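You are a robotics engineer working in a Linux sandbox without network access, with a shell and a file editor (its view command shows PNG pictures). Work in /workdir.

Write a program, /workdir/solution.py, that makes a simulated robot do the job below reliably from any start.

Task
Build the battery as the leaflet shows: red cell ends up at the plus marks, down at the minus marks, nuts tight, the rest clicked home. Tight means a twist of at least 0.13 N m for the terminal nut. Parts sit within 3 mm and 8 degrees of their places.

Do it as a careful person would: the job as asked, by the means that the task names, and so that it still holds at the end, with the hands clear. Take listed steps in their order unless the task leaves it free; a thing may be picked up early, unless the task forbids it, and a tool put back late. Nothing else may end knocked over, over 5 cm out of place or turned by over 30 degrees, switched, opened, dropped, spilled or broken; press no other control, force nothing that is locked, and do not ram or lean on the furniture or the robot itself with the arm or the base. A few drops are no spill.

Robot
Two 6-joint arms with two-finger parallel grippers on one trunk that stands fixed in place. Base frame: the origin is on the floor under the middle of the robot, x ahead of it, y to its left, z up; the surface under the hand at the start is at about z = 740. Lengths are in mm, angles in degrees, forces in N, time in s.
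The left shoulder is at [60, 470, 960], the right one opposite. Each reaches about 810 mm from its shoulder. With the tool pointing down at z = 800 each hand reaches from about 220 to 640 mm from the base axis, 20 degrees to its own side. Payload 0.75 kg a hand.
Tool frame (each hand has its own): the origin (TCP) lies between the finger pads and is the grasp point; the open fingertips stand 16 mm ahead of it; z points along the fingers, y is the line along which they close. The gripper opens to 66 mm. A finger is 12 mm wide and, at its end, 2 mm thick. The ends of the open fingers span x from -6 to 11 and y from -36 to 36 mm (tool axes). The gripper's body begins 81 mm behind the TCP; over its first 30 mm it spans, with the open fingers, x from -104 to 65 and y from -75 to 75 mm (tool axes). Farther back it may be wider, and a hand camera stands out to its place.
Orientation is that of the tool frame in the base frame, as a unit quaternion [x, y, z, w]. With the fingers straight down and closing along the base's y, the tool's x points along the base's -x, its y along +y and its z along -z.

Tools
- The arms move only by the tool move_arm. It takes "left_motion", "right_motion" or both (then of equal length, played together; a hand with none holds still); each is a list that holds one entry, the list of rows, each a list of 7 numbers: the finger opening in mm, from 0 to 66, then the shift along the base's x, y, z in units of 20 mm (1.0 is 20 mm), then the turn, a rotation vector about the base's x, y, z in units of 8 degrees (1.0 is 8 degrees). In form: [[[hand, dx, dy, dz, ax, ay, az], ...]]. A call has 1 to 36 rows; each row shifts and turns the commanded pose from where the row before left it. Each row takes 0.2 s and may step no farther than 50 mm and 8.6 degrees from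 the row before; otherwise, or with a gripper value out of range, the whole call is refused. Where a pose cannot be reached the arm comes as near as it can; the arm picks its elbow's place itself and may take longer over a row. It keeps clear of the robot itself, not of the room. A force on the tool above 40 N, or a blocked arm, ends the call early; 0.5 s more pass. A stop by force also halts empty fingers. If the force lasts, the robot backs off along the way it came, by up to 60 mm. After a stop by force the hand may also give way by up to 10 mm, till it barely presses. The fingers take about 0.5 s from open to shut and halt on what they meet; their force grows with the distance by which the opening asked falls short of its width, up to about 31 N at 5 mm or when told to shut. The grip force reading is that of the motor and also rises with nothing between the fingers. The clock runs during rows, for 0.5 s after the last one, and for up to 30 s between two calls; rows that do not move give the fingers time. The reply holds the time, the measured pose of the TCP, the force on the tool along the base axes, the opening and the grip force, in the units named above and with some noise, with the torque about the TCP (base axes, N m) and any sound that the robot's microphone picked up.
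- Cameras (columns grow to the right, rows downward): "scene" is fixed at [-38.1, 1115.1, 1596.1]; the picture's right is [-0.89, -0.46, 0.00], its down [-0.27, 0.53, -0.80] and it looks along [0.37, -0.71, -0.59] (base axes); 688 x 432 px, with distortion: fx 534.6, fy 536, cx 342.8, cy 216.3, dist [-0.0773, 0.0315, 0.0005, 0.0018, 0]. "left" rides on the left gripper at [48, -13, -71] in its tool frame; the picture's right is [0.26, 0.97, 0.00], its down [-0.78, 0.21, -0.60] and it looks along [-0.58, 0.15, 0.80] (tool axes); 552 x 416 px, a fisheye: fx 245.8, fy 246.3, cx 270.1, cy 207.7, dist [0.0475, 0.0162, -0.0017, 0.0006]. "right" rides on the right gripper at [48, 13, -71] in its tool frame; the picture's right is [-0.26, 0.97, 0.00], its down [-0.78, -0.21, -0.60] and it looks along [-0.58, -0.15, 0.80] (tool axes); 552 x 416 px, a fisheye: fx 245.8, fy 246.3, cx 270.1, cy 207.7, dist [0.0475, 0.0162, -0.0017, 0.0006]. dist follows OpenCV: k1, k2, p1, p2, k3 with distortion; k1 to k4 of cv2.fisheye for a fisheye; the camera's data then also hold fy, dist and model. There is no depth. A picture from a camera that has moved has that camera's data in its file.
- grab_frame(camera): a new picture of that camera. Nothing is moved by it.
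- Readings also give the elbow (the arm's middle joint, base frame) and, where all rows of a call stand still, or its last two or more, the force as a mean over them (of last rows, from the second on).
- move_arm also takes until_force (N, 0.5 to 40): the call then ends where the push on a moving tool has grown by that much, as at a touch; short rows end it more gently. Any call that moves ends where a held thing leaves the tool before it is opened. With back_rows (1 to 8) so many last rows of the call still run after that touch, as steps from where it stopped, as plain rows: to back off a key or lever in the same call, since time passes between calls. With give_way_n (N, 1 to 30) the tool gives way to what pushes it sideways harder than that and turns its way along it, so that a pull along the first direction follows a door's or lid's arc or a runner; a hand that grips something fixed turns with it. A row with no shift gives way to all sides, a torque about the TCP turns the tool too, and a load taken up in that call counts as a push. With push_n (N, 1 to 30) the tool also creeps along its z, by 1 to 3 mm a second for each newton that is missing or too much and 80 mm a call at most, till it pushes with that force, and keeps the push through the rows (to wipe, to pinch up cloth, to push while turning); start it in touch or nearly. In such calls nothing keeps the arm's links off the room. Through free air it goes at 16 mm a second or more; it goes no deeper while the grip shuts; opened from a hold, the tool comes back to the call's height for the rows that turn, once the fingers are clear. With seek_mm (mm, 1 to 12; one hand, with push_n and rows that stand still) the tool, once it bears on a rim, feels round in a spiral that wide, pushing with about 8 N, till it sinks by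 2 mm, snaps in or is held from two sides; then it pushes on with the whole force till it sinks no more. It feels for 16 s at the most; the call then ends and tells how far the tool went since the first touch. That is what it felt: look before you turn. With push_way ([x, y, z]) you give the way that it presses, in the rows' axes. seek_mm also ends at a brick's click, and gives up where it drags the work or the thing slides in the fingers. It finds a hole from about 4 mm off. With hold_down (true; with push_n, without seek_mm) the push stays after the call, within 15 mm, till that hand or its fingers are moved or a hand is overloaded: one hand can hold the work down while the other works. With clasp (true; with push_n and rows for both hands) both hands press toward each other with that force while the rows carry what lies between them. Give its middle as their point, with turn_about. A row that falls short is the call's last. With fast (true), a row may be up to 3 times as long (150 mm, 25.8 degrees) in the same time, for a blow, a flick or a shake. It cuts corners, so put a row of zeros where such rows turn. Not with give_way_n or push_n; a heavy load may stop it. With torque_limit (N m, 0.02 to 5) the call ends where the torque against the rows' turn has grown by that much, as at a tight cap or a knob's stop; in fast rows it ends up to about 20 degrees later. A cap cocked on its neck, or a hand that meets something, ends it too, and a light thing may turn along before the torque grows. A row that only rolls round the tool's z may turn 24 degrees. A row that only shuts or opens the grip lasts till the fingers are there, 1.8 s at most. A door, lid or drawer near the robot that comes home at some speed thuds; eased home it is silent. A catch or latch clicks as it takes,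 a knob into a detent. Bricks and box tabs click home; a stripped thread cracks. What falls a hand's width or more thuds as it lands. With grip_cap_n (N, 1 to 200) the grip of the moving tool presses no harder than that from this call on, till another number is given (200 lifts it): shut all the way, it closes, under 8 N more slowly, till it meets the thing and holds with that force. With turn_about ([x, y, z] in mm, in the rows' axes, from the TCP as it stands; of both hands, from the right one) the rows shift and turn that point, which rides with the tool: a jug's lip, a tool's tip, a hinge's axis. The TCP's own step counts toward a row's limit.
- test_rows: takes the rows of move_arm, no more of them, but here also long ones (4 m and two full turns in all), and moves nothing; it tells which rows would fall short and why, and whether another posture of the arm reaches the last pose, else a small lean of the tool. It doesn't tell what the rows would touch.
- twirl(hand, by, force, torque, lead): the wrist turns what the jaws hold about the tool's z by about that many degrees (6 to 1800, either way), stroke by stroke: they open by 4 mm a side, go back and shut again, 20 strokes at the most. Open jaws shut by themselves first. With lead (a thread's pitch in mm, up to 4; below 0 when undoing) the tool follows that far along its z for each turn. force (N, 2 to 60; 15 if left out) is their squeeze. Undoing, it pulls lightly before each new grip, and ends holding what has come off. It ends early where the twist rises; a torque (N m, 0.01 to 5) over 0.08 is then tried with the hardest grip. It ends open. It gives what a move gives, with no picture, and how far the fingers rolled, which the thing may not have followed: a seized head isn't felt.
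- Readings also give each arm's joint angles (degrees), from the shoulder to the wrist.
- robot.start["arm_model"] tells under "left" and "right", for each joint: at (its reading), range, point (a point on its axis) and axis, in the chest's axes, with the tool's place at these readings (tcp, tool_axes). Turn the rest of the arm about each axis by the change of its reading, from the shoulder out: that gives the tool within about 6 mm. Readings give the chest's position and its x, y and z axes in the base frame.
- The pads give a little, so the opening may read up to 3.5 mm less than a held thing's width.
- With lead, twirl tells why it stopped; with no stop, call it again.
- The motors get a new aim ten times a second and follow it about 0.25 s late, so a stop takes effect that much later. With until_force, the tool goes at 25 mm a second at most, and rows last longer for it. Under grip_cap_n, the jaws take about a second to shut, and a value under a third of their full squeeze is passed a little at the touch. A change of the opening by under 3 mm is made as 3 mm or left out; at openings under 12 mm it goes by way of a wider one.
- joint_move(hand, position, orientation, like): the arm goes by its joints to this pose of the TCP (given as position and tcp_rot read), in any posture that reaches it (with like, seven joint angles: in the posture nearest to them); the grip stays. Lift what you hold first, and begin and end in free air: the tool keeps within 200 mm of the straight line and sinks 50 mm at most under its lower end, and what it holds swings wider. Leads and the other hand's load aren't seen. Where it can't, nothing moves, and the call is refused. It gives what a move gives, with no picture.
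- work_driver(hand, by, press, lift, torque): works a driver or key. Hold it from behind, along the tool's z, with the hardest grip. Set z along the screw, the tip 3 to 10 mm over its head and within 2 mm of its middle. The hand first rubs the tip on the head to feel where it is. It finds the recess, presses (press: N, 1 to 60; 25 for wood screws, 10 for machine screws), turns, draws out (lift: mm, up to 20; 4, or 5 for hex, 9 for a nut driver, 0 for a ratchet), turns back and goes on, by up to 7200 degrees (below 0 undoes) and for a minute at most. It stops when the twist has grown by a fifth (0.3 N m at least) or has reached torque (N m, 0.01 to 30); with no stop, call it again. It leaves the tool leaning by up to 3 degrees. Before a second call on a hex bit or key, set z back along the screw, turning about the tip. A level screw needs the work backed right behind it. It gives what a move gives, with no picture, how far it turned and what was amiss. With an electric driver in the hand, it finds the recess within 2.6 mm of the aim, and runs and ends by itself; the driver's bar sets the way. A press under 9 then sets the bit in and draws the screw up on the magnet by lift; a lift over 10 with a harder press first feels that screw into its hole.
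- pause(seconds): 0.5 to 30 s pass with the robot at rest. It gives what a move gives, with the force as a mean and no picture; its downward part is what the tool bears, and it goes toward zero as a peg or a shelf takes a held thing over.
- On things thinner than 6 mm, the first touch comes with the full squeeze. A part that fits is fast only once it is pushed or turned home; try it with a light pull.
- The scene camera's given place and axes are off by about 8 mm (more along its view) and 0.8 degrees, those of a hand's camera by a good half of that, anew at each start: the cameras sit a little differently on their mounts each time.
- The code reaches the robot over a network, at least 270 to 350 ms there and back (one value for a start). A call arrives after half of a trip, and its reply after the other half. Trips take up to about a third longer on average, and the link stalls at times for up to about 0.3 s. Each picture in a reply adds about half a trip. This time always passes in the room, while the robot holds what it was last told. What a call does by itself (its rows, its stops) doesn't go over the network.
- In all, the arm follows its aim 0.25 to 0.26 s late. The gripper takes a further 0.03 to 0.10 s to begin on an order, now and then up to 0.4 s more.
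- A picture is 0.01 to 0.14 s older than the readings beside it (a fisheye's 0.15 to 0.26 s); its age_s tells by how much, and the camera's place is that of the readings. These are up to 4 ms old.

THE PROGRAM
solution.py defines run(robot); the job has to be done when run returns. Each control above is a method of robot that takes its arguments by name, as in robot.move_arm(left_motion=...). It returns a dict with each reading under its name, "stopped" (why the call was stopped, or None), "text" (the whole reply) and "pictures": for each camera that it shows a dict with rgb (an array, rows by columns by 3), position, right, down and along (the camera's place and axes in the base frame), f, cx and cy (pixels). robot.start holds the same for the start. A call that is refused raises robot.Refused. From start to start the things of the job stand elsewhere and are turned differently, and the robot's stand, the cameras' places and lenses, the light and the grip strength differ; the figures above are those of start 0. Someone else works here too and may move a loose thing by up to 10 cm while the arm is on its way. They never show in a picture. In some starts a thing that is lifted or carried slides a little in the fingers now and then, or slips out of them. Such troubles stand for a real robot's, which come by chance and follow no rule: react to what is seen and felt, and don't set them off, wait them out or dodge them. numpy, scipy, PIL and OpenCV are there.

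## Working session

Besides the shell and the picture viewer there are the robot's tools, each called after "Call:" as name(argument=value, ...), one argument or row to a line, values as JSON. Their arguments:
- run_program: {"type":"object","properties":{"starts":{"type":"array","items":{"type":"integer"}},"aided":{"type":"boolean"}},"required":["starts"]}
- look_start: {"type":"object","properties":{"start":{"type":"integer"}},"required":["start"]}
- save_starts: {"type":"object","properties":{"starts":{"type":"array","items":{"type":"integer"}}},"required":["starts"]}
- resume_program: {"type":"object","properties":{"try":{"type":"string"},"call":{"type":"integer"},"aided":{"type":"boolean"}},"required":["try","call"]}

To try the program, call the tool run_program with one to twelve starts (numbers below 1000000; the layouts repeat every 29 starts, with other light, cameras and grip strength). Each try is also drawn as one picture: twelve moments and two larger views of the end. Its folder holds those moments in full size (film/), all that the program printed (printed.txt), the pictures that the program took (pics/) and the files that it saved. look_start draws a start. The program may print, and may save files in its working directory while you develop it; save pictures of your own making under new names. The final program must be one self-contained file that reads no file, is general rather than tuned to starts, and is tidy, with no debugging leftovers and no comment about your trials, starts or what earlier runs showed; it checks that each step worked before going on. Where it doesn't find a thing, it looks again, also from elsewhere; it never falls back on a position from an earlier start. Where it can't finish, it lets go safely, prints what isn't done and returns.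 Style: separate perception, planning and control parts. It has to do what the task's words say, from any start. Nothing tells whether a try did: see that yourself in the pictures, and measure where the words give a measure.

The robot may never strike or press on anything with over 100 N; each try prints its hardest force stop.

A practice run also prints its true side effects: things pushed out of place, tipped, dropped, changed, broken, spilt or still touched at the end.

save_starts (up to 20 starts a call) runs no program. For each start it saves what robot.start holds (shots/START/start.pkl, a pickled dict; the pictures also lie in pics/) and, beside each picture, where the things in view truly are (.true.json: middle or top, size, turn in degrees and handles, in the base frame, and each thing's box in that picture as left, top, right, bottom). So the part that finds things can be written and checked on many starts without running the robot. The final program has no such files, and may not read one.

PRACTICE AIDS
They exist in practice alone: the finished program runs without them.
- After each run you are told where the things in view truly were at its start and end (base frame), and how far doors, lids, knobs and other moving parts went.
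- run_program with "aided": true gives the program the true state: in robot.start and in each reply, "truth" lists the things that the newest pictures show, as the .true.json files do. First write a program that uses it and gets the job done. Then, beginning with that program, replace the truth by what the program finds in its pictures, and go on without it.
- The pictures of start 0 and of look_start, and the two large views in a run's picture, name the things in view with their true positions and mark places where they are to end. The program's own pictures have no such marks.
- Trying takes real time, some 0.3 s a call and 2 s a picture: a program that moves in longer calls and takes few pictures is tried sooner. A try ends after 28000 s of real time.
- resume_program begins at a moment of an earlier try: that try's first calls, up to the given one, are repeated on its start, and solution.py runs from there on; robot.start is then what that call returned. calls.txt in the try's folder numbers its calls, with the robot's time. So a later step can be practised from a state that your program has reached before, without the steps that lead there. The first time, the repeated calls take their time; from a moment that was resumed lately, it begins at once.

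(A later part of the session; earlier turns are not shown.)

```bash
cd /workdir; cat src/50_planning.py
```

```text
# ======================================================================================
# PLANNING 1: holds, stances and routes of the hands
# ======================================================================================

SAFE_HEIGHT = TALLEST + 12
TRUNK_FRONT, TRUNK_TOP, LEAFLET_FOOT = 192.0, 852.0, 710.0
TRUNK = Solid.box((-100, TRUNK_FRONT - 20), (-400, 400), (0, TRUNK_TOP - 20))
MEETING_POINT = np.array([370.0, 0.0, 975.0])
PASS_COST, PUT_DOWN_COST = 5.0, 10.0
JOINT_MARGIN = np.array([4, 2.5, 4, 4, 4, 4])
OTHER = {"left": "right", "right": "left"}

Hold = collections.namedtuple("Hold", "tool width cost")
Stance = collections.namedtuple("Stance", "cost side hold tool opening")
Passing = collections.namedtuple("Passing", "cost frame hold")
Pull = collections.namedtuple("Pull", "cost side start end way")
NO_STANCE = Stance(math.inf, None, None, None, None)


def cheapest(options, default=NO_STANCE):
    return min(options, key=lambda option: option.cost, default=default)


def tips_at(point, rot):
    return pose(point - rot @ TIP, rot)


@functools.cache
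def holds_of(kind):
    """The tool's poses in a part's frame from which it can take the part."""
    holds = []
    for pinch in kind.pinches:
        for lean, roll in itertools.product(pinch.leans, (0, 180) if len(kind.twins) == 1 else (0,)):
            rot = turn(pinch.axis * lean) @ turn_onto(EY, pinch.axis) @ DOWN @ turn(EZ * roll)
            tool = tips_at(pinch.point + rot[:, 2] * (4 - 2.5 * abs(math.sin(math.radians(2 * lean)))), rot)
            body = [solid.distance(carry(inverse(tool), kind.corners)).min() for solid in HAND_BODY]
            beside = distance_to(kind.solids, carry(tool, hand_points(round(pinch.width + 14))))
            if min(body) > 6 and beside.min() > 0.04 * kind.radius:
                holds.append(Hold(tool, pinch.width, pinch.cost))
    return holds


def strain(side, tool):
    """How awkward a pose is for an arm; infinite if it cannot take the pose and lift from it."""
    span = max(norm(wrist_of(side, tool) + lift * EZ) for lift in (0, 35))
    if span > LONGEST_SPAN - 3:
        return math.inf
    x, _, z = carry(tool, hand_points(50)).T
    if ((x < TRUNK_FRONT) & (z < TRUNK_TOP)).any():
        return math.inf
    q = joints_for(side, tool)
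    if not within_limits(q, JOINT_MARGIN) or q[4] < 12 or span < 200:
        return math.inf
    return (0.05 * max(span - 540, 0) + 0.02 * max(300 - span, 0) + 0.1 * max(30 - q[4], 0)
            + 0.02 * max(abs(q[3]) - 60, 0) + 0.004 * abs(q[5])
            + 0.15 * max((x - 0.25 * (z - TABLE)).max() - LEAFLET_FOOT, 0))


class Room:
    """Tells how crowded the hand would be: by known solids, and by what the pictures do not show to be free.

    own holds the solids of the part that the hand is after, failed the poses in which it had no luck.
    """

    def __init__(self, table, solids, own=(), failed=()):
        self.table, self.solids, self.own, self.failed = table, list(solids), list(own), list(failed)

    def blocked(self, points):
        unknown = np.flatnonzero(points[:, 2] < TABLE + TALLEST)
        unknown = unknown[distance_to(self.solids + self.own, points[unknown]) > 3]
        blocked = np.zeros(len(points), bool)
        blocked[unknown] = ~self.table.free(points[unknown] + 2 * EZ)
        return blocked

    def crowding(self, tools, opening):
        hand = hand_points(round(opening))
        points = np.concatenate([carry(tool, hand) for tool in tools])
        margin = np.tile(0.06 * (TIP[2] - hand[:, 2]), len(tools))
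        clearance = np.minimum(distance_to(self.solids, points), points[:, 2] - TABLE + 2 - 0.5 * margin) - margin
        clearance = clearance.reshape(len(tools), -1).min(1)
        cost = np.where(clearance < 0, math.inf, 0.7 * np.maximum(3 - clearance, 0))
        possible = np.repeat(clearance >= 0, len(hand))
        blocked = np.zeros(len(points))
        blocked[possible] = self.blocked(points[possible])
        for failed in self.failed:
            cost += [3 * all(norm(off) < 25 for off in gap(failed, tool)) for tool in tools]
        return cost + 0.8 * blocked.reshape(len(tools), -1).sum(1)


def from_above(tool):
    return tool[2, 2] < -0.45 and abs(tool[2, 1]) < 0.45


def best_stance(side, hold, frames, room, spares, cant=0):
    """The best way for an arm to have a hold on a part at one of these poses, its fingers open by a spare.

    With a cant the hand also leans sideways, and the part squares itself as the fingers shut.
    """
    tools = [turned_about(hold.tool, turn(hold.tool[:3, 0] * cant), carry(hold.tool, 10 * EZ))] * len(frames)
    tools = list(filter(from_above, map(np.matmul, frames, tools)))
    costs = np.array([strain(side, tool) + 0.04 * angle_between(tool[:3, 2], -EZ) + hold.cost for tool in tools])
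    tools, costs = list(itertools.compress(tools, costs < math.inf)), costs[costs < math.inf]
    options = []
    for rank, spare in enumerate(spares if tools else ()):
        opening = min(hold.width + spare, OPEN)
        totals = costs + room.crowding(tools, opening) + rank + 0.2 * abs(cant)
        options.append(Stance(totals.min(), side, hold, tools[totals.argmin()], opening))
    return cheapest(options)


def twins_at(kind, frame):
    return [frame @ twin for twin in kind.twins]


def outline_of(kind, frame):
    """Points all over what a part covers of the table."""
    low, high = kind.corners.min(0), kind.corners.max(0)
    spans = [np.linspace(a, b, 2 + int(b - a) // 12) for a, b in zip(low, high)]
    points = carry(frame, list(itertools.product(*spans)))
    return np.unique(np.round(points[:, :2]), axis=0)


def hands_clash(first, second):
    """Whether two hands with these holds on one part come too near each other, open or shut."""
    for (one, other), spare in itertools.product(((first, second), (second, first)), (0, 12)):
        points = carry(inverse(other.tool) @ one.tool, hand_points(round(one.width + spare)))
        if (distance_to(finger_solids(other.width), points).min() < 1.5 or distance_to(HAND_BODY, points).min() < 15):
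            return True
    return False


def best_meeting(side, kind, hold, other_hold):
    """The best pose in the air at which the other hand can take a part over, and its hold."""
    options = []
    for twin in kind.twins[::3] if kind.is_round else kind.twins:
        second = other_hold._replace(tool=twin @ other_hold.tool)
        ways = hold.tool[:3, 2], second.tool[:3, 2]
        if angle_between(*ways) < 115 or hands_clash(hold, second):
            continue
        middle = (hold.tool[:3, 3] + second.tool[:3, 3]) / 2
        for roll in range(0, 360, 30):
            rot = turn(EY * roll) @ turn_onto(ways[0] - ways[1], -SIGN[side] * EY)
            frame = pose(MEETING_POINT - rot @ middle, rot)
            cost = 0.02 * (180 - angle_between(*ways))
            for who, tool in ((side, frame @ hold.tool), (OTHER[side], frame @ second.tool)):
                cost += strain(who, tool) + 3 * max(tool[2, 2], 0) + 0.02 * kind.radius * abs(tool[2, 0])
            options.append(Passing(cost, frame, second))
    return cheapest(options, Passing(math.inf, None, None))


class Ways:
    """The ways on to a seat from a hold: straight there, through the other hand, or by way of the table.

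    The last is the dearer, the more often the part has been put down already.
    """

    def __init__(self, seat, housing, room, put_downs=0):
        self.seat, self.room, self.put_downs = seat, room, put_downs
        self.frames = twins_at(seat.kind, shifted(housing @ seat.pose, seat.release * EZ))
        self.ends = {side: sorted((self.direct(side, hold) for hold in holds_of(seat.kind)), key=lambda end: end.cost)
                     for side in SIDES}

    def direct(self, side, hold):
        lean = angle_between((self.frames[0] @ hold.tool)[:3, 2], -EZ)
        if lean > self.seat.most_lean:
            return NO_STANCE
        stance = best_stance(side, hold, self.frames, self.room, (6,))
        cost = stance.cost + 0.04 * lean
        if self.seat.kind is CELL:
            sight = angle_between(carry(hold.tool, nominal_mount(side)[:3, 3]) - CELL.middle, self.seat.pose[2, :3])
            cost += 0.7 * max(17 - sight, 0)
        return stance._replace(cost=cost)

    def next_holds(self, side):
        """The arms and holds with which the part should be taken again after this arm has put it down."""
        ends = [end for ends in self.ends.values() for end in ends if end.cost < math.inf]
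        usable = [end for end in ends if put_down_cost(self.seat.kind, end.hold, -0.6) < math.inf]
        return sorted(usable, key=lambda end: end.cost - 0.5 * (end.side == side))[:6]

    def passing(self, side, hold):
        options = []
        for end in self.ends[OTHER[side]][:3]:
            if end.cost < math.inf:
                meeting = best_meeting(side, self.seat.kind, hold, end.hold)
                options.append(meeting._replace(cost=meeting.cost + end.cost + PASS_COST))
        return cheapest(options, Passing(math.inf, None, None))

    def aside(self, hold):
        return PUT_DOWN_COST * (1 + self.put_downs) + put_down_cost(self.seat.kind, hold)

    def cost(self, side, hold):
        direct = self.direct(side, hold).cost
        if direct < PASS_COST:
            return direct
        return min(direct, self.passing(side, hold).cost, self.aside(hold))


def fits_over_table(tool, steep=-0.69):
    """Whether the hand can have this pose over the plane z = 0, with its fingers side by side."""
    return tool[2, 2] < steep and abs(tool[2, 1]) < 0.1 and carry(tool, BODY_CORNERS)[:, 2].min() > 6.5


def put_down_cost(kind, hold, steep=-0.69):
    """The cost of the best rest in which a hand with this hold can have a part on the table."""
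    costs = (cost for rest, cost in kind.rests for twin in kind.twins if fits_over_table(rest @ twin @ hold.tool, steep))
    return min(costs, default=math.inf)


def plan_pick(kind, frame, room, onward, cant_sets=((0,), (-5, 5, -10, 10), (-15, 15))):
    """The best stance for taking a part; onward(side, hold) is the cost of what follows."""
    best, onward_costs = NO_STANCE, {}
    for cants in cant_sets:
        if best.cost > PUT_DOWN_COST + 4 * abs(cants[0]) or (kind.is_long and cants[0] > -15):
            stances = [best_stance(side, hold, twins_at(kind, frame), room, (14, 9), cant)
                       for side, hold, cant in itertools.product(SIDES, holds_of(kind), cants)]
            for stance in sorted(stances, key=lambda stance: stance.cost):
                if stance.cost < best.cost:
                    key = stance.side, id(stance.hold)
                    if key not in onward_costs:
                        onward_costs[key] = onward(stance.side, stance.hold)
                    best = cheapest([best, stance._replace(cost=stance.cost + onward_costs[key])])
    return best


def plan_touch(point, room, sides=SIDES):
    """The best stance for the shut fingertips at a point, from above."""
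    frames = [flat_pose(point, yaw) for yaw in range(0, 360, 15)]
    holds = [Hold(tips_at(0 * EZ, turn(EY * lean) @ DOWN), 0, 0.05 * abs(lean)) for lean in range(-45, 46, 15)]
    return cheapest(best_stance(side, hold, frames, room, (0,)) for side in sides for hold in holds)


def hooks(kind, frame, way, rot):
    """Poses in which the shut fingertips can slide a part one way: in one of its holes, or close behind it."""
    if kind is SPACER:
        return [tips_at(carry(frame, (x - BLOCK_MIDDLE, y, 3)), rot) for x, y in HOLES]
    solids, fingers = placed(kind.solids, frame), hand_points(0)
    height = max(carry(frame, kind.corners)[:, 2].max() - 11, TABLE + 4)
    middle = np.array([*carry(frame, kind.middle)[:2], height])
    tools = (tips_at(middle - back * way, rot) for back in range(0, 400, 2))
    return [next(tool for tool in tools if distance_to(solids, carry(tool, fingers)).min() > 4)]


def pulls_by(side, kind, frame, room):
    """The ways in which an arm can slide a part; the hand straightens up as it comes nearer."""
    outward = heading(carry(frame, kind.middle) - SHOULDER[side])
    outline = np.insert(outline_of(kind, frame), 2, TABLE + 2, 1)
    rots = [turn(EZ * outward) @ turn(-EY * lean) @ DOWN @ turn(EZ * roll)
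            for lean in (0, 20, 30, 37, 43, 49, 55) for roll in range(0, 360, 90)]
    for way in (bearing(outward + angle) for angle in range(0, 360, 30)):
        tools = [tool for rot in rots for tool in hooks(kind, frame, way, rot) if strain(side, tool) < math.inf]
        if not tools:
            continue
        costs = room.crowding(tools, 0) + [strain(side, tool) + 2 * tool[2, 2] for tool in tools]
        start = tools[costs.argmin()]
        straighten = turn_vector(turn_onto(start[:3, 2], -EZ))
        for length, share in itertools.product((40, 70, 100), (0, 0.5)):
            end = tips_at(carry(start, TIP) + length * way, turn(share * straighten) @ start[:3, :3])
            swept = np.vstack([outline + part * (length + 15) * way for part in (0.35, 0.7, 1.0)])
            blocked = room.blocked(swept) | (distance_to(room.solids, swept) < 5)
            cost = (costs.min() + strain(side, end) + room.crowding([blend(start, end, 0.5), end], 0).sum()
                    + 30 * blocked.mean() + 0.02 * length - share)
            yield Pull(cost, side, start, end, length * way)


def plan_pull(kind, frame, room):
    """How to slide a part that cannot be taken to where it can, or at least nearer."""
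    def guess(pull):
        return 0.06 * max(norm((carry(frame, kind.middle) + pull.way - SHOULDER[pull.side])[:2]) - 560, 0)

    def taking(pull):
        after = shifted(frame, pull.way)
        there = Room(room.table, room.solids, room.own + placed(kind.solids, after))
        return min(plan_pick(kind, after, there, lambda *_: 0, ((0,),)).cost, 12) + guess(pull)

    pulls = [pull for side in SIDES for pull in pulls_by(side, kind, frame, room) if pull.cost < math.inf]
    pulls = sorted(pulls, key=lambda pull: pull.cost + guess(pull))[:30]
    return cheapest(pull._replace(cost=pull.cost + taking(pull)) for pull in pulls)


def raised(side, tool, outline):
    """The pose lifted until the hand and its load clear everything on the table."""
    return within_reach(side, shifted(tool, max(TABLE + SAFE_HEIGHT - carry(tool, outline)[:, 2].min(), 0) * EZ))


def plan_route(side, q, target, outline):
    """Joint angles up to the safe height, across and straight down to a pose."""
    start, path = forward(side, q), [q]
    if raised(side, start, outline)[2, 3] > start[2, 3] + 3:
        path += straight_path(side, q, raised(side, start, outline), 25)
    above = raised(side, target, outline)
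    for q in joint_path(side, path[-1], joints_for(side, above)):
        path.append(joints_for(side, raised(side, forward(side, q), outline), q))
    if above[2, 3] > target[2, 3] + 0.5:
        path += straight_path(side, path[-1], target, 25)
    return path[1:]


def plan_view(side, mount, q, target, outline, solids, before, distance):
    """A safe pose from which the hand's camera sees a point past the solids, unlike the camera's poses before."""
    options, around = [], target + grid(20, 20 * EX, 20 * EY)
    solids = [solid for solid in solids + [TRUNK] if solid.distance(target) > 12]
    for lean, roll, slant in itertools.product((0, 15, 30, 45), range(0, 360, 45), (18, 28)):
        rot = turn(EZ * heading(target - SHOULDER[side])) @ turn(-EY * lean) @ DOWN @ turn(EZ * roll)
        ray = rot @ turn(-EY * slant) @ unit([0, 0.1 * SIGN[side], 1])
        if ray[2] > -0.5:
            continue
        tool = pose(target - ray * distance - rot @ mount[:3, 3], rot)
        back = max(TABLE + SAFE_HEIGHT - carry(tool, outline)[:, 2].min(), 0) / -ray[2]
        tool = shifted(tool, -ray * back)
        cost = (0.3 * strain(side, tool) + 0.02 * back + 0.05 * max(angle_between(ray, -EZ) - 22, 0) + 0.01 * lean
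                + 0.004 * np.abs(joints_for(side, tool) - q).max() + 0.02 * slant)
        if cost < math.inf:
            cost += 8 * np.mean(np.any([solid.hides(carry(tool, mount[:3, 3]), around, 0) for solid in solids], 0))
        for eye in before:
            cost += 0.1 * max(35 - angle_between(ray, target - eye[:3, 3]), 0)
            cost += 0.03 * max(70 - norm(gap(eye, tool @ mount)[1]), 0)
        options.append(Stance(cost, side, None, tool, OPEN))
    return cheapest(options)
```

```bash
cd /workdir; cat src/70_skills.py src/80_job.py
```

```text
# ======================================================================================
# CONTROL 2: going, looking, taking and putting down
# ======================================================================================

SURVEY = ((300, 470, 0), (300, 260, 0), (300, 40, 0), (520, 40, 25), (560, 250, 15), (560, 470, 10))
HOVER = 30.0
SEATED = 2.5


class Hands:
    """Both arms together with what is known of the scene."""

    def __init__(self, robot):
        self.rig, self.scene = Rig(robot), Scene()
        self.arms, self.failed = self.rig.arms, []
        self.housing_known, self.table_known, self.bumped = False, False, False

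    def known_solids(self):
        return (self.scene.assembly_solids() if self.housing_known else []) + self.scene.laid_solids()

    def room(self, own=()):
        own = [*own, footprint(self.scene.housing, 0)] if self.housing_known else own
        return Room(self.scene.table, self.known_solids(), own, self.failed)

    # ---- going

    def check_load(self, arm):
        if arm.load and arm.width < arm.load.width - 4:
            kind, arm.load, self.table_known = arm.load.kind, None, False
            raise Trouble(f"the {kind.name} slipped out of the {arm.side} hand")

    def move(self, arm, path, free=True):
        done = arm.follow(path, free)
        self.check_load(arm)
        if not done:
            raise Trouble(f"the {arm.side} hand was stopped")

    def rise(self, arm):
        """Goes straight up to the safe height, gently at first."""
        top = raised(arm.side, arm.tool, arm.outline)
        height = top[2, 3] - arm.tool[2, 3]
        if height > 4:
            path = arm.line_to(shifted(arm.tool, min(height, 35) * EZ), 12)
            self.move(arm, path if height < 35 else path[:-2] + straight_path(arm.side, path[-3], top, 30))
        if arm.adrift:
            arm.sync()

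    def travel(self, arm, target, opening=None, alone=True):
        if alone:
            self.park(self.arms[OTHER[arm.side]])
        self.rise(arm)
        if opening is not None:
            arm.opening = opening
        self.move(arm, plan_route(arm.side, arm.joints, target, arm.outline))

    def park(self, arm):
        if not arm.parked:
            self.travel(arm, pose([330, 400 * SIGN[arm.side], 975], DOWN), alone=False)
            arm.parked = True

    # ---- looking

    def look(self, arm):
        """A picture that is also kept for the map of the table."""
        view = arm.look()
        self.scene.table.glances.append(Glance(view, self.known_solids() + arm.load_solids()))
        return view

    def look_at(self, arm, target, before=(), distance=185.0):
        stance = plan_view(arm.side, arm.mount, arm.joints, target, arm.outline, self.known_solids(), before, distance)
        if stance.cost == math.inf:
            raise Trouble("a place is beyond the camera's reach")
        self.travel(arm, stance.tool, None if arm.load else OPEN)
        return self.look(arm)

    def nearest_arm(self, point):
        return min(self.arms.values(), key=lambda arm: norm(point - SHOULDER[arm.side]) + 25 * arm.parked)

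    def survey(self, arm, twist=0):
        """Looks all over this arm's side of the table."""
        for x, y, lean in SURVEY:
            at = np.array([x, y * SIGN[arm.side], 985.0])
            roll = wrap(twist + (150 * SIGN[arm.side] if x > 400 else 0), 330)
            rot = turn(EZ * heading(at - SHOULDER[arm.side])) @ turn(-EY * lean) @ DOWN @ turn(EZ * roll)
            self.travel(arm, pose(at, rot), None if arm.load else OPEN)
            self.look(arm)

    def learn_from(self, arm, fit):
        """Takes in a sighting of the housing; returns the housing's pose as this arm sees it now."""
        calibration, seen = self.scene.calibration, inverse(arm.tool) @ fit.pose
        off = offset_of(fit.pose, calibration.housing)
        if norm(off[:2]) > 2.5 + 2.5 * math.sqrt(calibration.doubt(arm.side)[0]):
            calibration.loosen(30)
        calibration.update(arm.side, arm.motors, seen, fit.covariance)
        trace("housing", arm.side, "%.2f" % fit.support, fit.found, off, "H", calibration.state[12:], "off", calibration.offsets(arm.side))
        for each in self.arms.values():
            each.offsets = calibration.offsets(each.side)
        for view in (glance.view for glance in self.scene.table.glances):
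            view.eye = forward(view.side, view.motors + calibration.offsets(view.side)) @ self.arms[view.side].mount
        return arm.tool @ seen

    def see_housing(self, arm, view, others=()):
        """The housing's pose in a view, searched for ever more widely; None if it does not show."""
        for reach, swing in ((0, 0), (30, 8), (110, 32)):
            fit = self.scene.fit_housing(view, reach, swing, arm.load_solids() + list(others))
            if fit.good(0.5, 50):
                return self.learn_from(arm, fit)
            trace("no housing", reach, fit.support, fit.found)
        return None

    def calibrate(self, arm, count):
        """Looks at the housing from several sides; tells how often it showed."""
        eyes, seen = [], 0
        for _ in range(count):
            try:
                view = self.look_at(arm, carry(self.scene.housing, DECK * EZ), eyes, 200)
            except Trouble:
                break
            eyes.append(view.eye)
            seen += self.see_housing(arm, view) is not None
        return seen

    def locate(self, kind, spot):
        """A part near a spot, fitted in two close views; None if there is none."""
        arm = self.nearest_arm(spot)
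        view = self.look_at(arm, np.array([*spot[:2], TABLE + kind.middle[2]]))
        blobs = [at for mark in kind.marks for _, at, _ in self.scene.table.glances[-1].spots(mark)]
        near = sorted((at for at in blobs if norm((at - spot)[:2]) < 20 + 0.6 * kind.radius), key=lambda at: norm(at - spot))
        fit = best_fit(find_part(view, kind, at) for at in near[:2] or [spot])
        trace_fit("look", kind, fit, view)
        if not fit.good(0.45):
            return None
        view = self.look_at(arm, carry(fit.pose, kind.middle), [view.eye])
        fit = max(refit(view, kind, fit), find_part(view, kind, carry(fit.pose, kind.middle), 6), key=lambda f: f.good())
        trace_fit("again", kind, fit, view)
        fit.pose = shifted(fit.pose, max(TABLE - kind.bottom(levelled(kind, fit)), 0) * EZ)
        return fit if fit.good() else None

    def feel_load(self, arm, view, others=()):
        """Measures how the part lies in the hand."""
        fit = fit_in_hand(view, arm.tool, arm.load, others)
        trace_fit("held", arm.load.kind, fit, view, arm, offset_of(fit.pose, arm.load.pose))
        if fit.good(0.6):
            arm.load = arm.load._replace(pose=fit.pose)
        return fit.good(0.6)

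    def check_hold(self, arm):
        """Has a first look at a part that has just been taken."""
        view = self.look(arm)
        if arm.load.kind is NUT:
            arm.load = nut_way_up(view, arm.tool, arm.load)
        self.feel_load(arm, view)

    # ---- taking and putting down

    def close_on(self, arm, kind, frame, hold):
        """Shuts the fingers on a part, which they then centre and square between them."""
        width = arm.grip(0)
        trace("grip", width, hold.width, offset_of(arm.tool, frame @ hold.tool))
        if not hold.width - 4 < width < 1.05 * hold.width + 2.5:
            arm.grip(hold.width + 12)
            raise Trouble(f"the fingers missed the {kind.name}")
        off = offset_of(frame @ hold.tool, arm.tool) * [1, 0, 1, 0, 1, 0]
        arm.load = Load(kind, nudge(off) @ inverse(hold.tool), width)

    def descend(self, arm, target, within=3.5):
        """Goes down to a pose among things; tells whether nothing held the hand up."""
        for beyond in (0, 2):
            self.move(arm, arm.line_to(shifted(target, -beyond * EZ), 10), False)
            if arm.tool[2, 3] < target[2, 3] + 2:
                break
        return arm.tool[2, 3] < target[2, 3] + within

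    def come_over(self, arm, kind, fit, tool, opening):
        """Brings the fingers close over a pose that was planned for a part; returns the part's pose and that one anew."""
        before = levelled(kind, fit)
        self.travel(arm, shifted(tool, HOVER * EZ), opening)
        view = self.look(arm)
        fit = refit(view, kind, fit)
        trace_fit("hover", kind, fit, view)
        if not fit.good(0.5) or norm(carry(fit.pose, kind.middle) - carry(before, kind.middle)) > 9:
            self.table_known = False
            raise Trouble(f"the {kind.name} is no longer where it was")
        frame = levelled(kind, fit)
        target = frame @ inverse(before) @ tool
        floor = np.clip(kind.bottom(frame), TABLE - 3, TABLE + 5)
        target[2, 3] += max(floor + 0.5 - carry(target, hand_points(round(opening)))[:, 2].min(), 0)
        arm.settle(shifted(target, 18 * EZ), 1.2)
        return frame, target

    def take(self, kind, fit, stance):
        """Takes a part from the table and lifts it."""
        arm, planned = self.arms[stance.side], levelled(kind, fit)
        twin = min(kind.twins, key=lambda twin: norm(gap(planned @ twin @ stance.hold.tool, stance.tool)[1]))
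        self.failed.append(stance.tool)
        frame, target = self.come_over(arm, kind, fit, stance.tool, stance.opening)
        if not self.descend(arm, target):
            raise Trouble(f"something is in the way at the {kind.name}")
        self.close_on(arm, kind, frame, stance.hold._replace(tool=twin @ stance.hold.tool))
        self.failed.pop()
        self.forget(kind, frame)
        self.rise(arm)
        self.check_hold(arm)

    def forget(self, kind, frame, blobs=True):
        """A part leaves this place."""
        if blobs:
            self.scene.table.forget(kind, carry(frame, kind.middle), 4)
        self.scene.laid = [(other, at) for other, at in self.scene.laid if norm(gap(at, frame)[0]) > 15]

    def pull(self, kind, fit, pull):
        """Slides a part with the shut fingertips; returns about where its middle is then."""
        arm = self.arms[pull.side]
        self.failed.append(pull.start)
        frame, start = self.come_over(arm, kind, fit, pull.start, 0)
        force = (0 if self.descend(arm, start, 1.5) else -4) * EZ
        trace("hooked", gap(start, arm.tool)[0], arm.force)
        arm.follow([arm.joints] * 2 + arm.line_to(start @ inverse(pull.start) @ pull.end, 5), False, 0, force)
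        trace("pulled", gap(start, arm.tool)[0], arm.force)
        self.rise(arm)
        self.forget(kind, frame)
        return carry(frame, kind.middle) + 0.85 * pull.way

    def let_go(self, arm, opening):
        arm.grip(opening)
        arm.load = None

    def put_down(self, arm, tool):
        """Sets the load on the table, at this pose of the tool."""
        self.travel(arm, shifted(tool, 20 * EZ))
        kind, frame = arm.load.kind, tool @ arm.load.pose
        if self.feel_load(arm, arm.look()) and norm(gap(tool @ arm.load.pose, frame)[1]) < 20:
            tool = frame @ inverse(arm.load.pose)
        tool = shifted(tool, (TABLE - carry(tool, arm.outline)[:, 2].min()) * EZ)
        if self.descend(arm, shifted(tool, -EZ), 1.5):
            self.descend(arm, shifted(tool, -4 * EZ))
        trace("down", gap(tool, arm.tool)[0], arm.force)
        if arm.tool[2, 3] > tool[2, 3] + 9 and not self.bumped:
            self.bumped, self.table_known = True, False
            raise Trouble(f"something lies under the {kind.name}")
        frame, self.bumped = arm.tool @ arm.load.pose, False
        arm.bear(0, rows=1)
        self.let_go(arm, arm.load.width + 11)
        if kind is HOUSING:
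            self.scene.calibration.put_housing(frame, 5)
            self.housing_known = True
        else:
            self.scene.laid.append((kind, frame))
        self.rise(arm)

    def pass_over(self, giver, passing):
        """The other hand takes the load over in the air."""
        taker, kind, hold = self.arms[OTHER[giver.side]], giver.load.kind, passing.hold
        self.travel(giver, passing.frame @ inverse(giver.load.pose))
        self.feel_load(giver, giver.look())
        frame = giver.tool @ giver.load.pose
        self.travel(taker, frame @ hold.tool @ pose(-70 * EZ), hold.width + 14, alone=False)
        try:
            self.take_over(taker, giver, kind, frame, hold)
            self.let_go(giver, giver.load.width + 14)
        finally:
            empty = giver if taker.load else taker
            self.move(empty, empty.line_to(empty.tool @ pose(-70 * EZ), 20))
            self.park(empty)
        self.check_load(taker)
        self.check_hold(taker)

    def take_over(self, taker, giver, kind, frame, hold):
        for back in (40, 22):
            taker.settle(frame @ hold.tool @ pose(-back * EZ), 1.0, way=taker.tool[:3, 2])
            self.check_load(giver)
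            view = taker.look()
            view.blinds += placed(finger_solids(giver.width) + HAND_BODY, giver.tool)
            fit = fit_offered(view, kind, frame, taker.tool)
            trace_fit("offered", kind, fit, view, None, offset_of(fit.pose, frame))
            frame = fit.pose if fit.good(0.6) else frame
        taker.settle(frame @ hold.tool @ pose(-18 * EZ), 1.0, way=taker.tool[:3, 2])
        self.move(taker, taker.line_to(frame @ hold.tool, 10), False)
        self.close_on(taker, kind, frame, hold)

    # ---- parts in the housing

    def inspect(self, arm, seat):
        """How high above its seat a part stands, by up to three views; None if it is not there."""
        frame, eyes, heights = self.scene.housing @ seat.pose, [], []
        for _ in range(3):
            near = norm(gap(arm.tool, frame)[0]) < 170 and not eyes
            view = self.look(arm) if near else self.look_at(arm, carry(frame, seat.kind.middle), eyes, 165)
            eyes.append(view.eye)
            housing = self.see_housing(arm, view, placed(seat.kind.solids, frame))
            if housing is not None:
                fit = self.scene.fit_in_seat(view, seat, housing)
                trace_fit("seated", seat.kind, fit, view, None, offset_of(fit.pose, housing @ seat.pose))
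                if fit.good(0.4, 8):
                    heights.append(gap(housing @ seat.pose, fit.pose)[0][2])
                    if abs(heights[-1]) < SEATED - 0.7:
                        break
        return min(heights, key=abs, default=None)

    def press(self, seat, height, forces):
        """Presses on the top of a part in its seat, ever harder until it clicks; returns the arm that did."""
        corners = carry(seat.pose, seat.kind.corners)
        top = np.array([*seat.pose[:2, 3] + [0, 5.2 * (seat.kind is DISC)], corners[:, 2].max() + height])
        stance = plan_touch(carry(self.scene.housing, top + 4 * EZ), self.room())
        if stance.cost == math.inf:
            raise Trouble(f"the {seat.name} is out of reach")
        arm, clicks = self.arms[stance.side], self.rig.clicks
        self.travel(arm, shifted(stance.tool, HOVER * EZ), OPEN)
        housing = self.see_housing(arm, arm.look(), placed(seat.kind.solids, self.scene.housing @ seat.pose))
        target = tips_at(carry(self.scene.housing if housing is None else housing, top), stance.tool[:3, :3])
        arm.grip(0)
        arm.settle(shifted(target, 5 * EZ), 0.7)
        self.descend(arm, shifted(target, (-2 - 6 * (seat.kind is SPACER)) * EZ))
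        for force in forces:
            if self.rig.clicks == clicks and not arm.adrift:
                arm.bear(force, rows=3)
                trace("press", force, carry(arm.tool, TIP) - carry(target, TIP), arm.force)
        arm.bear(0, rows=2)
        self.rise(arm)
        arm.grip(OPEN)
        return arm


# ======================================================================================
# CONTROL 5: the job, step by step
# ======================================================================================

MOST_TRIES = 7


class Job:
    def __init__(self, robot):
        self.hands = Hands(robot)
        self.scene, self.arms = self.hands.scene, self.hands.arms
        self.surveys, self.used_spots = 0, []
        self.set_in, self.fastened = False, False

    def build(self):
        self.insist(self.get_ready)
        self.insist(self.place_housing)
        checkpoint("placed")
        for seat in SEATS:
            self.set_in, self.fastened, self.used_spots = False, False, []
            self.insist(self.complete, seat)
            self.scene.fitted.append(seat)
            checkpoint(seat.name)

    def insist(self, step, *arguments):
        """Tries a step until it works, each time with the hands up and a true picture of the table."""
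        for _ in range(MOST_TRIES):
            try:
                for arm in self.arms.values():
                    self.hands.check_load(arm)
                    self.hands.rise(arm)
                    if not arm.parked:
                        arm.sync()
                    if arm.load:
                        self.hands.check_hold(arm)
                if self.surveys and not self.hands.table_known:
                    self.survey()
                return step(*arguments)
            except (Trouble, ValueError) as trouble:
                print(f"Once more: {trouble}.")
                trace_trouble(trouble)
        raise Trouble("a step failed again and again")

    def stand_back(self):
        """Puts down what the hands hold and takes them clear."""
        for arm in sorted(self.arms.values(), key=lambda arm: arm.parked):
            for last_try in (False, False, True):
                with contextlib.suppress(Trouble, ValueError):
                    self.hands.rise(arm)
                    if arm.load and not last_try:
                        self.set_aside(arm)
                    self.hands.park(arm)

    # ---- finding things

    def get_ready(self):
        for arm in (self.arms["right"], self.arms["left"]):
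            self.hands.park(arm)
            if not any(arm.find_camera() for _ in range(3)):
                print(f"The {arm.side} fingers do not show clearly; the camera's given place is used.")
        self.survey()
        self.calibrate(3)
        checkpoint("ready")

    def survey(self):
        """Maps the table anew, each time from other angles, and makes sure of the housing."""
        hands, twist = self.hands, (0, 70, -70)[self.surveys % 3]
        self.surveys += 1
        self.scene.table, self.scene.laid = Table(), []
        for arm in self.arms.values():
            hands.survey(arm, twist)
        if not hands.housing_known or not hands.calibrate(hands.nearest_arm(self.scene.housing[:3, 3]), 2):
            self.find_housing()
        hands.table_known = True

    def calibrate(self, count):
        for arm in sorted(self.arms.values(), key=lambda arm: arm.parked):
            self.hands.calibrate(arm, count)

    def find_housing(self):
        hands = self.hands
        for _, spot in self.scene.table.candidates(HOUSING)[:4]:
            arm = hands.nearest_arm(spot)
            view = hands.look_at(arm, spot, distance=220)
            fit = find_part(view, HOUSING, spot, 45)
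            trace_fit("look", HOUSING, fit, view)
            if fit.good(0.5, 60):
                self.scene.calibration.put_housing(fit.pose)
                hands.learn_from(arm, fit)
                hands.housing_known = True
                return
        raise Trouble("the housing was not found")

    def spots_of(self, kind):
        """The places where parts of a kind seem to lie loose, with their votes."""
        housing = footprint(self.scene.housing, 5)
        return [(votes, at) for votes, at in self.scene.table.candidates(kind) if housing.distance(at[None])[0] > 0]

    def loose_parts(self):
        """The likeliest places of the parts that are still to be fitted."""
        parts = []
        for kind in LOOSE_KINDS:
            wanted = sum(seat.kind is kind for seat in SEATS if seat not in self.scene.fitted)
            parts += [(kind, at) for votes, at in self.spots_of(kind)[:wanted + 1] if votes > 1.5]
        return parts

    # ---- step 1: the housing goes where both arms can work on it

    def place_housing(self):
        hands, scene = self.hands, self.scene
        for arm in self.arms.values():
            if arm.load:
                self.set_aside(arm)
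                self.calibrate(1)
        for _ in range(6):
            loose = self.loose_parts()
            sides = {kind: "left" if at[1] > 0 else "right" for kind, at in reversed(loose) if kind is not CELL}
            room = Room(scene.table, scene.laid_solids(), [footprint(scene.housing, 0)], hands.failed)
            plan = FloorPlan(room, [(at, kind.radius + 22) for kind, at in loose if kind is not BOARD])
            sites = building_sites(plan, loose, sides)
            trace("here", reach_cost(scene.housing, sides), "sites", len(sites), [(round(c), f[:2, 3], round(heading(f[:3, 0])), [k.name for k, _ in w]) for c, f, w in sites[:2]])
            if not sites or reach_cost(scene.housing, sides) < sites[0].cost + MOVE_COST:
                return
            self.move_housing(sites, room)

    def move_housing(self, sites, room):
        """Takes the housing to one of the sites, or first clears that site."""
        hands, scene = self.hands, self.scene
        stance = plan_pick(HOUSING, scene.housing, room, lambda side, hold: best_site(side, hold, sites, room).cost)
        if stance.cost == math.inf:
            hands.table_known = False
            raise Trouble("the housing cannot be taken where it is")
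        site = best_site(stance.side, stance.hold, sites, room)
        trace("stance", stance.cost, stance.side, stance.hold.width, stance.tool[:3, 2], "to", site.cost, site.frame[:2, 3], heading(site.frame[:3, 0]))
        for kind, at in site.in_way:
            self.clear_away(kind, at, site.frame)
        if not site.in_way:
            arm, hands.housing_known = self.arms[stance.side], False
            hands.take(HOUSING, Fit(scene.housing, VIEW_SPREAD), stance)
            site = best_site(arm.side, arm.hold, [site for site in sites if not site.in_way], room)
            if site.cost == math.inf:
                raise Trouble("the housing has swung in the fingers")
            hands.put_down(arm, site.frame @ inverse(arm.load.pose))
            self.calibrate(2)

    def clear_away(self, kind, spot, site):
        arm = self.pick(kind, spot, lambda side, hold: put_down_cost(kind, hold))
        if arm:
            self.set_aside(arm, avoid=[footprint(site, 30)])

    # ---- getting a part into the right hand

    def pick(self, kind, spot, onward):
        """Takes the part that lies at a spot; returns the arm that has it, or None."""
        hands = self.hands
        for _ in range(4):
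            fit = hands.locate(kind, spot)
            if fit is None:
                self.scene.table.forget(kind, spot, 0)
                return None
            frame = levelled(kind, fit)
            hands.forget(kind, frame, blobs=False)
            room = hands.room(placed(kind.solids, frame))
            stance = plan_pick(kind, frame, room, onward)
            trace("pick", stance.cost, stance.side, stance.opening, stance.tool[:3, 2] if stance.side else "")
            if stance.cost < math.inf:
                hands.take(kind, fit, stance)
                return self.arms[stance.side]
            pull = plan_pull(kind, frame, room)
            trace("pull", pull.cost, pull.side, *(pull[2:] if pull.side else ()))
            if pull.cost == math.inf:
                return None
            spot = hands.pull(kind, fit, pull)
        return None

    def set_aside(self, arm, next_holds=(), avoid=()):
        """Puts the load on a free spot."""
        hands, kind = self.hands, arm.load.kind
        room = hands.room()
        plan = FloorPlan(room, avoid=[footprint(self.scene.housing, 25)] * hands.housing_known + list(avoid))
        stance = plan_put_down(arm.side, kind, arm.hold, room, plan, self.used_spots, next_holds)
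        trace("aside", stance.cost, stance.tool)
        if stance.cost == math.inf:
            hands.table_known = False
            raise Trouble(f"there is no room to put the {kind.name} down")
        self.used_spots.append(carry(stance.tool @ arm.load.pose, kind.middle))
        hands.put_down(arm, stance.tool)

    def fetch(self, kind, ways):
        spots = [carry(frame, kind.middle) for other, frame in reversed(self.scene.laid) if other is kind]
        for spot in spots + [at for _, at in self.spots_of(kind)[:6]]:
            arm = self.pick(kind, spot, ways.cost)
            if arm:
                return arm
        self.hands.table_known = False
        raise Trouble(f"no {kind.name} was found")

    def bring(self, seat):
        """Gets a part into a hand that can fit it; returns that hand's stance at the seat."""
        for _ in range(5):
            ways = Ways(seat, self.scene.housing, self.hands.room(), len(self.used_spots))
            arm = next((arm for arm in self.arms.values() if arm.load), None) or self.fetch(seat.kind, ways)
            direct = ways.direct(arm.side, arm.hold)
            if direct.cost < PASS_COST:
                return direct
            passing = ways.passing(arm.side, arm.hold)
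            aside = ways.aside(arm.hold)
            trace("ways", direct.cost, passing.cost, aside)
            if direct.cost < min(passing.cost, aside):
                return direct
            if passing.cost < aside:
                self.hands.pass_over(arm, passing)
            else:
                self.set_aside(arm, ways.next_holds(arm.side))
        raise Trouble(f"the {seat.name} cannot be brought to its seat")

    # ---- the other steps: a part goes into its seat

    def complete(self, seat):
        """Fits a part, or goes on where the last try ended, and checks that it sits right."""
        arm = self.fit(seat) if not self.set_in else self.hands.nearest_arm(carry(self.scene.housing, seat.pose[:3, 3]))
        height = self.hands.inspect(arm, seat)
        if height is None and not self.fastened:
            self.set_in, self.hands.table_known = False, False
            raise Trouble(f"the {seat.name} is not in its seat")
        if seat.kind is NUT and not self.fastened:
            self.screw_again(seat)
        elif not self.fastened and (seat.clicks or height > SEATED):
            self.press(seat, height)

    def fit(self, seat):
        """Brings a part, sets it in and, while it is still in the hand, fastens it."""
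        fitting, rig = Fitting(self.hands, seat, self.bring(seat)), self.hands.rig
        fitting.approach()
        clicks = rig.clicks
        fitting.insert()
        self.set_in = True
        if seat.kind is NUT:
            Screwing(self.hands, seat, fitting.arm, fitting.housing).run()
            self.fastened = True
        else:
            try:
                if seat.clicks and rig.clicks == clicks:
                    fitting.push()
            finally:
                self.fastened = seat.clicks and rig.clicks > clicks
                fitting.let_go()
        self.hands.rise(fitting.arm)
        return fitting.arm

    def screw_again(self, seat):
        hands = self.hands
        stance = cheapest(ends[0] for ends in Ways(seat, self.scene.housing, hands.room()).ends.values())
        if stance.cost == math.inf:
            raise Trouble("the nut is out of reach")
        arm = self.arms[stance.side]
        hands.travel(arm, shifted(stance.tool, HOVER * EZ), NUT_OPENING)
        housing = hands.see_housing(arm, arm.look())
        Screwing(hands, seat, arm, self.scene.housing if housing is None else housing).run()
        self.fastened = True
        hands.rise(arm)

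    def press(self, seat, height):
        """Presses a part home with the shut fingertips."""
        clicks = self.hands.rig.clicks
        arm = self.hands.press(seat, height, PUSHES[1:] + (35,) if seat.clicks else PUSHES[:1])
        self.fastened = self.hands.rig.clicks > clicks
        if not self.fastened:
            height = self.hands.inspect(arm, seat)
            if height is None or height > (1.0 if seat.clicks else SEATED):
                raise Trouble(f"the {seat.name} does not go home")


def run(robot):
    job = Job(robot)
    try:
        job.build()
    except Trouble as trouble:
        print(f"Giving up: {trouble}.")
    job.stand_back()
    left = [seat.name for seat in SEATS if seat not in job.scene.fitted]
    print("Not done: " + ", ".join(left) + "." if left else "The battery is built.")
```

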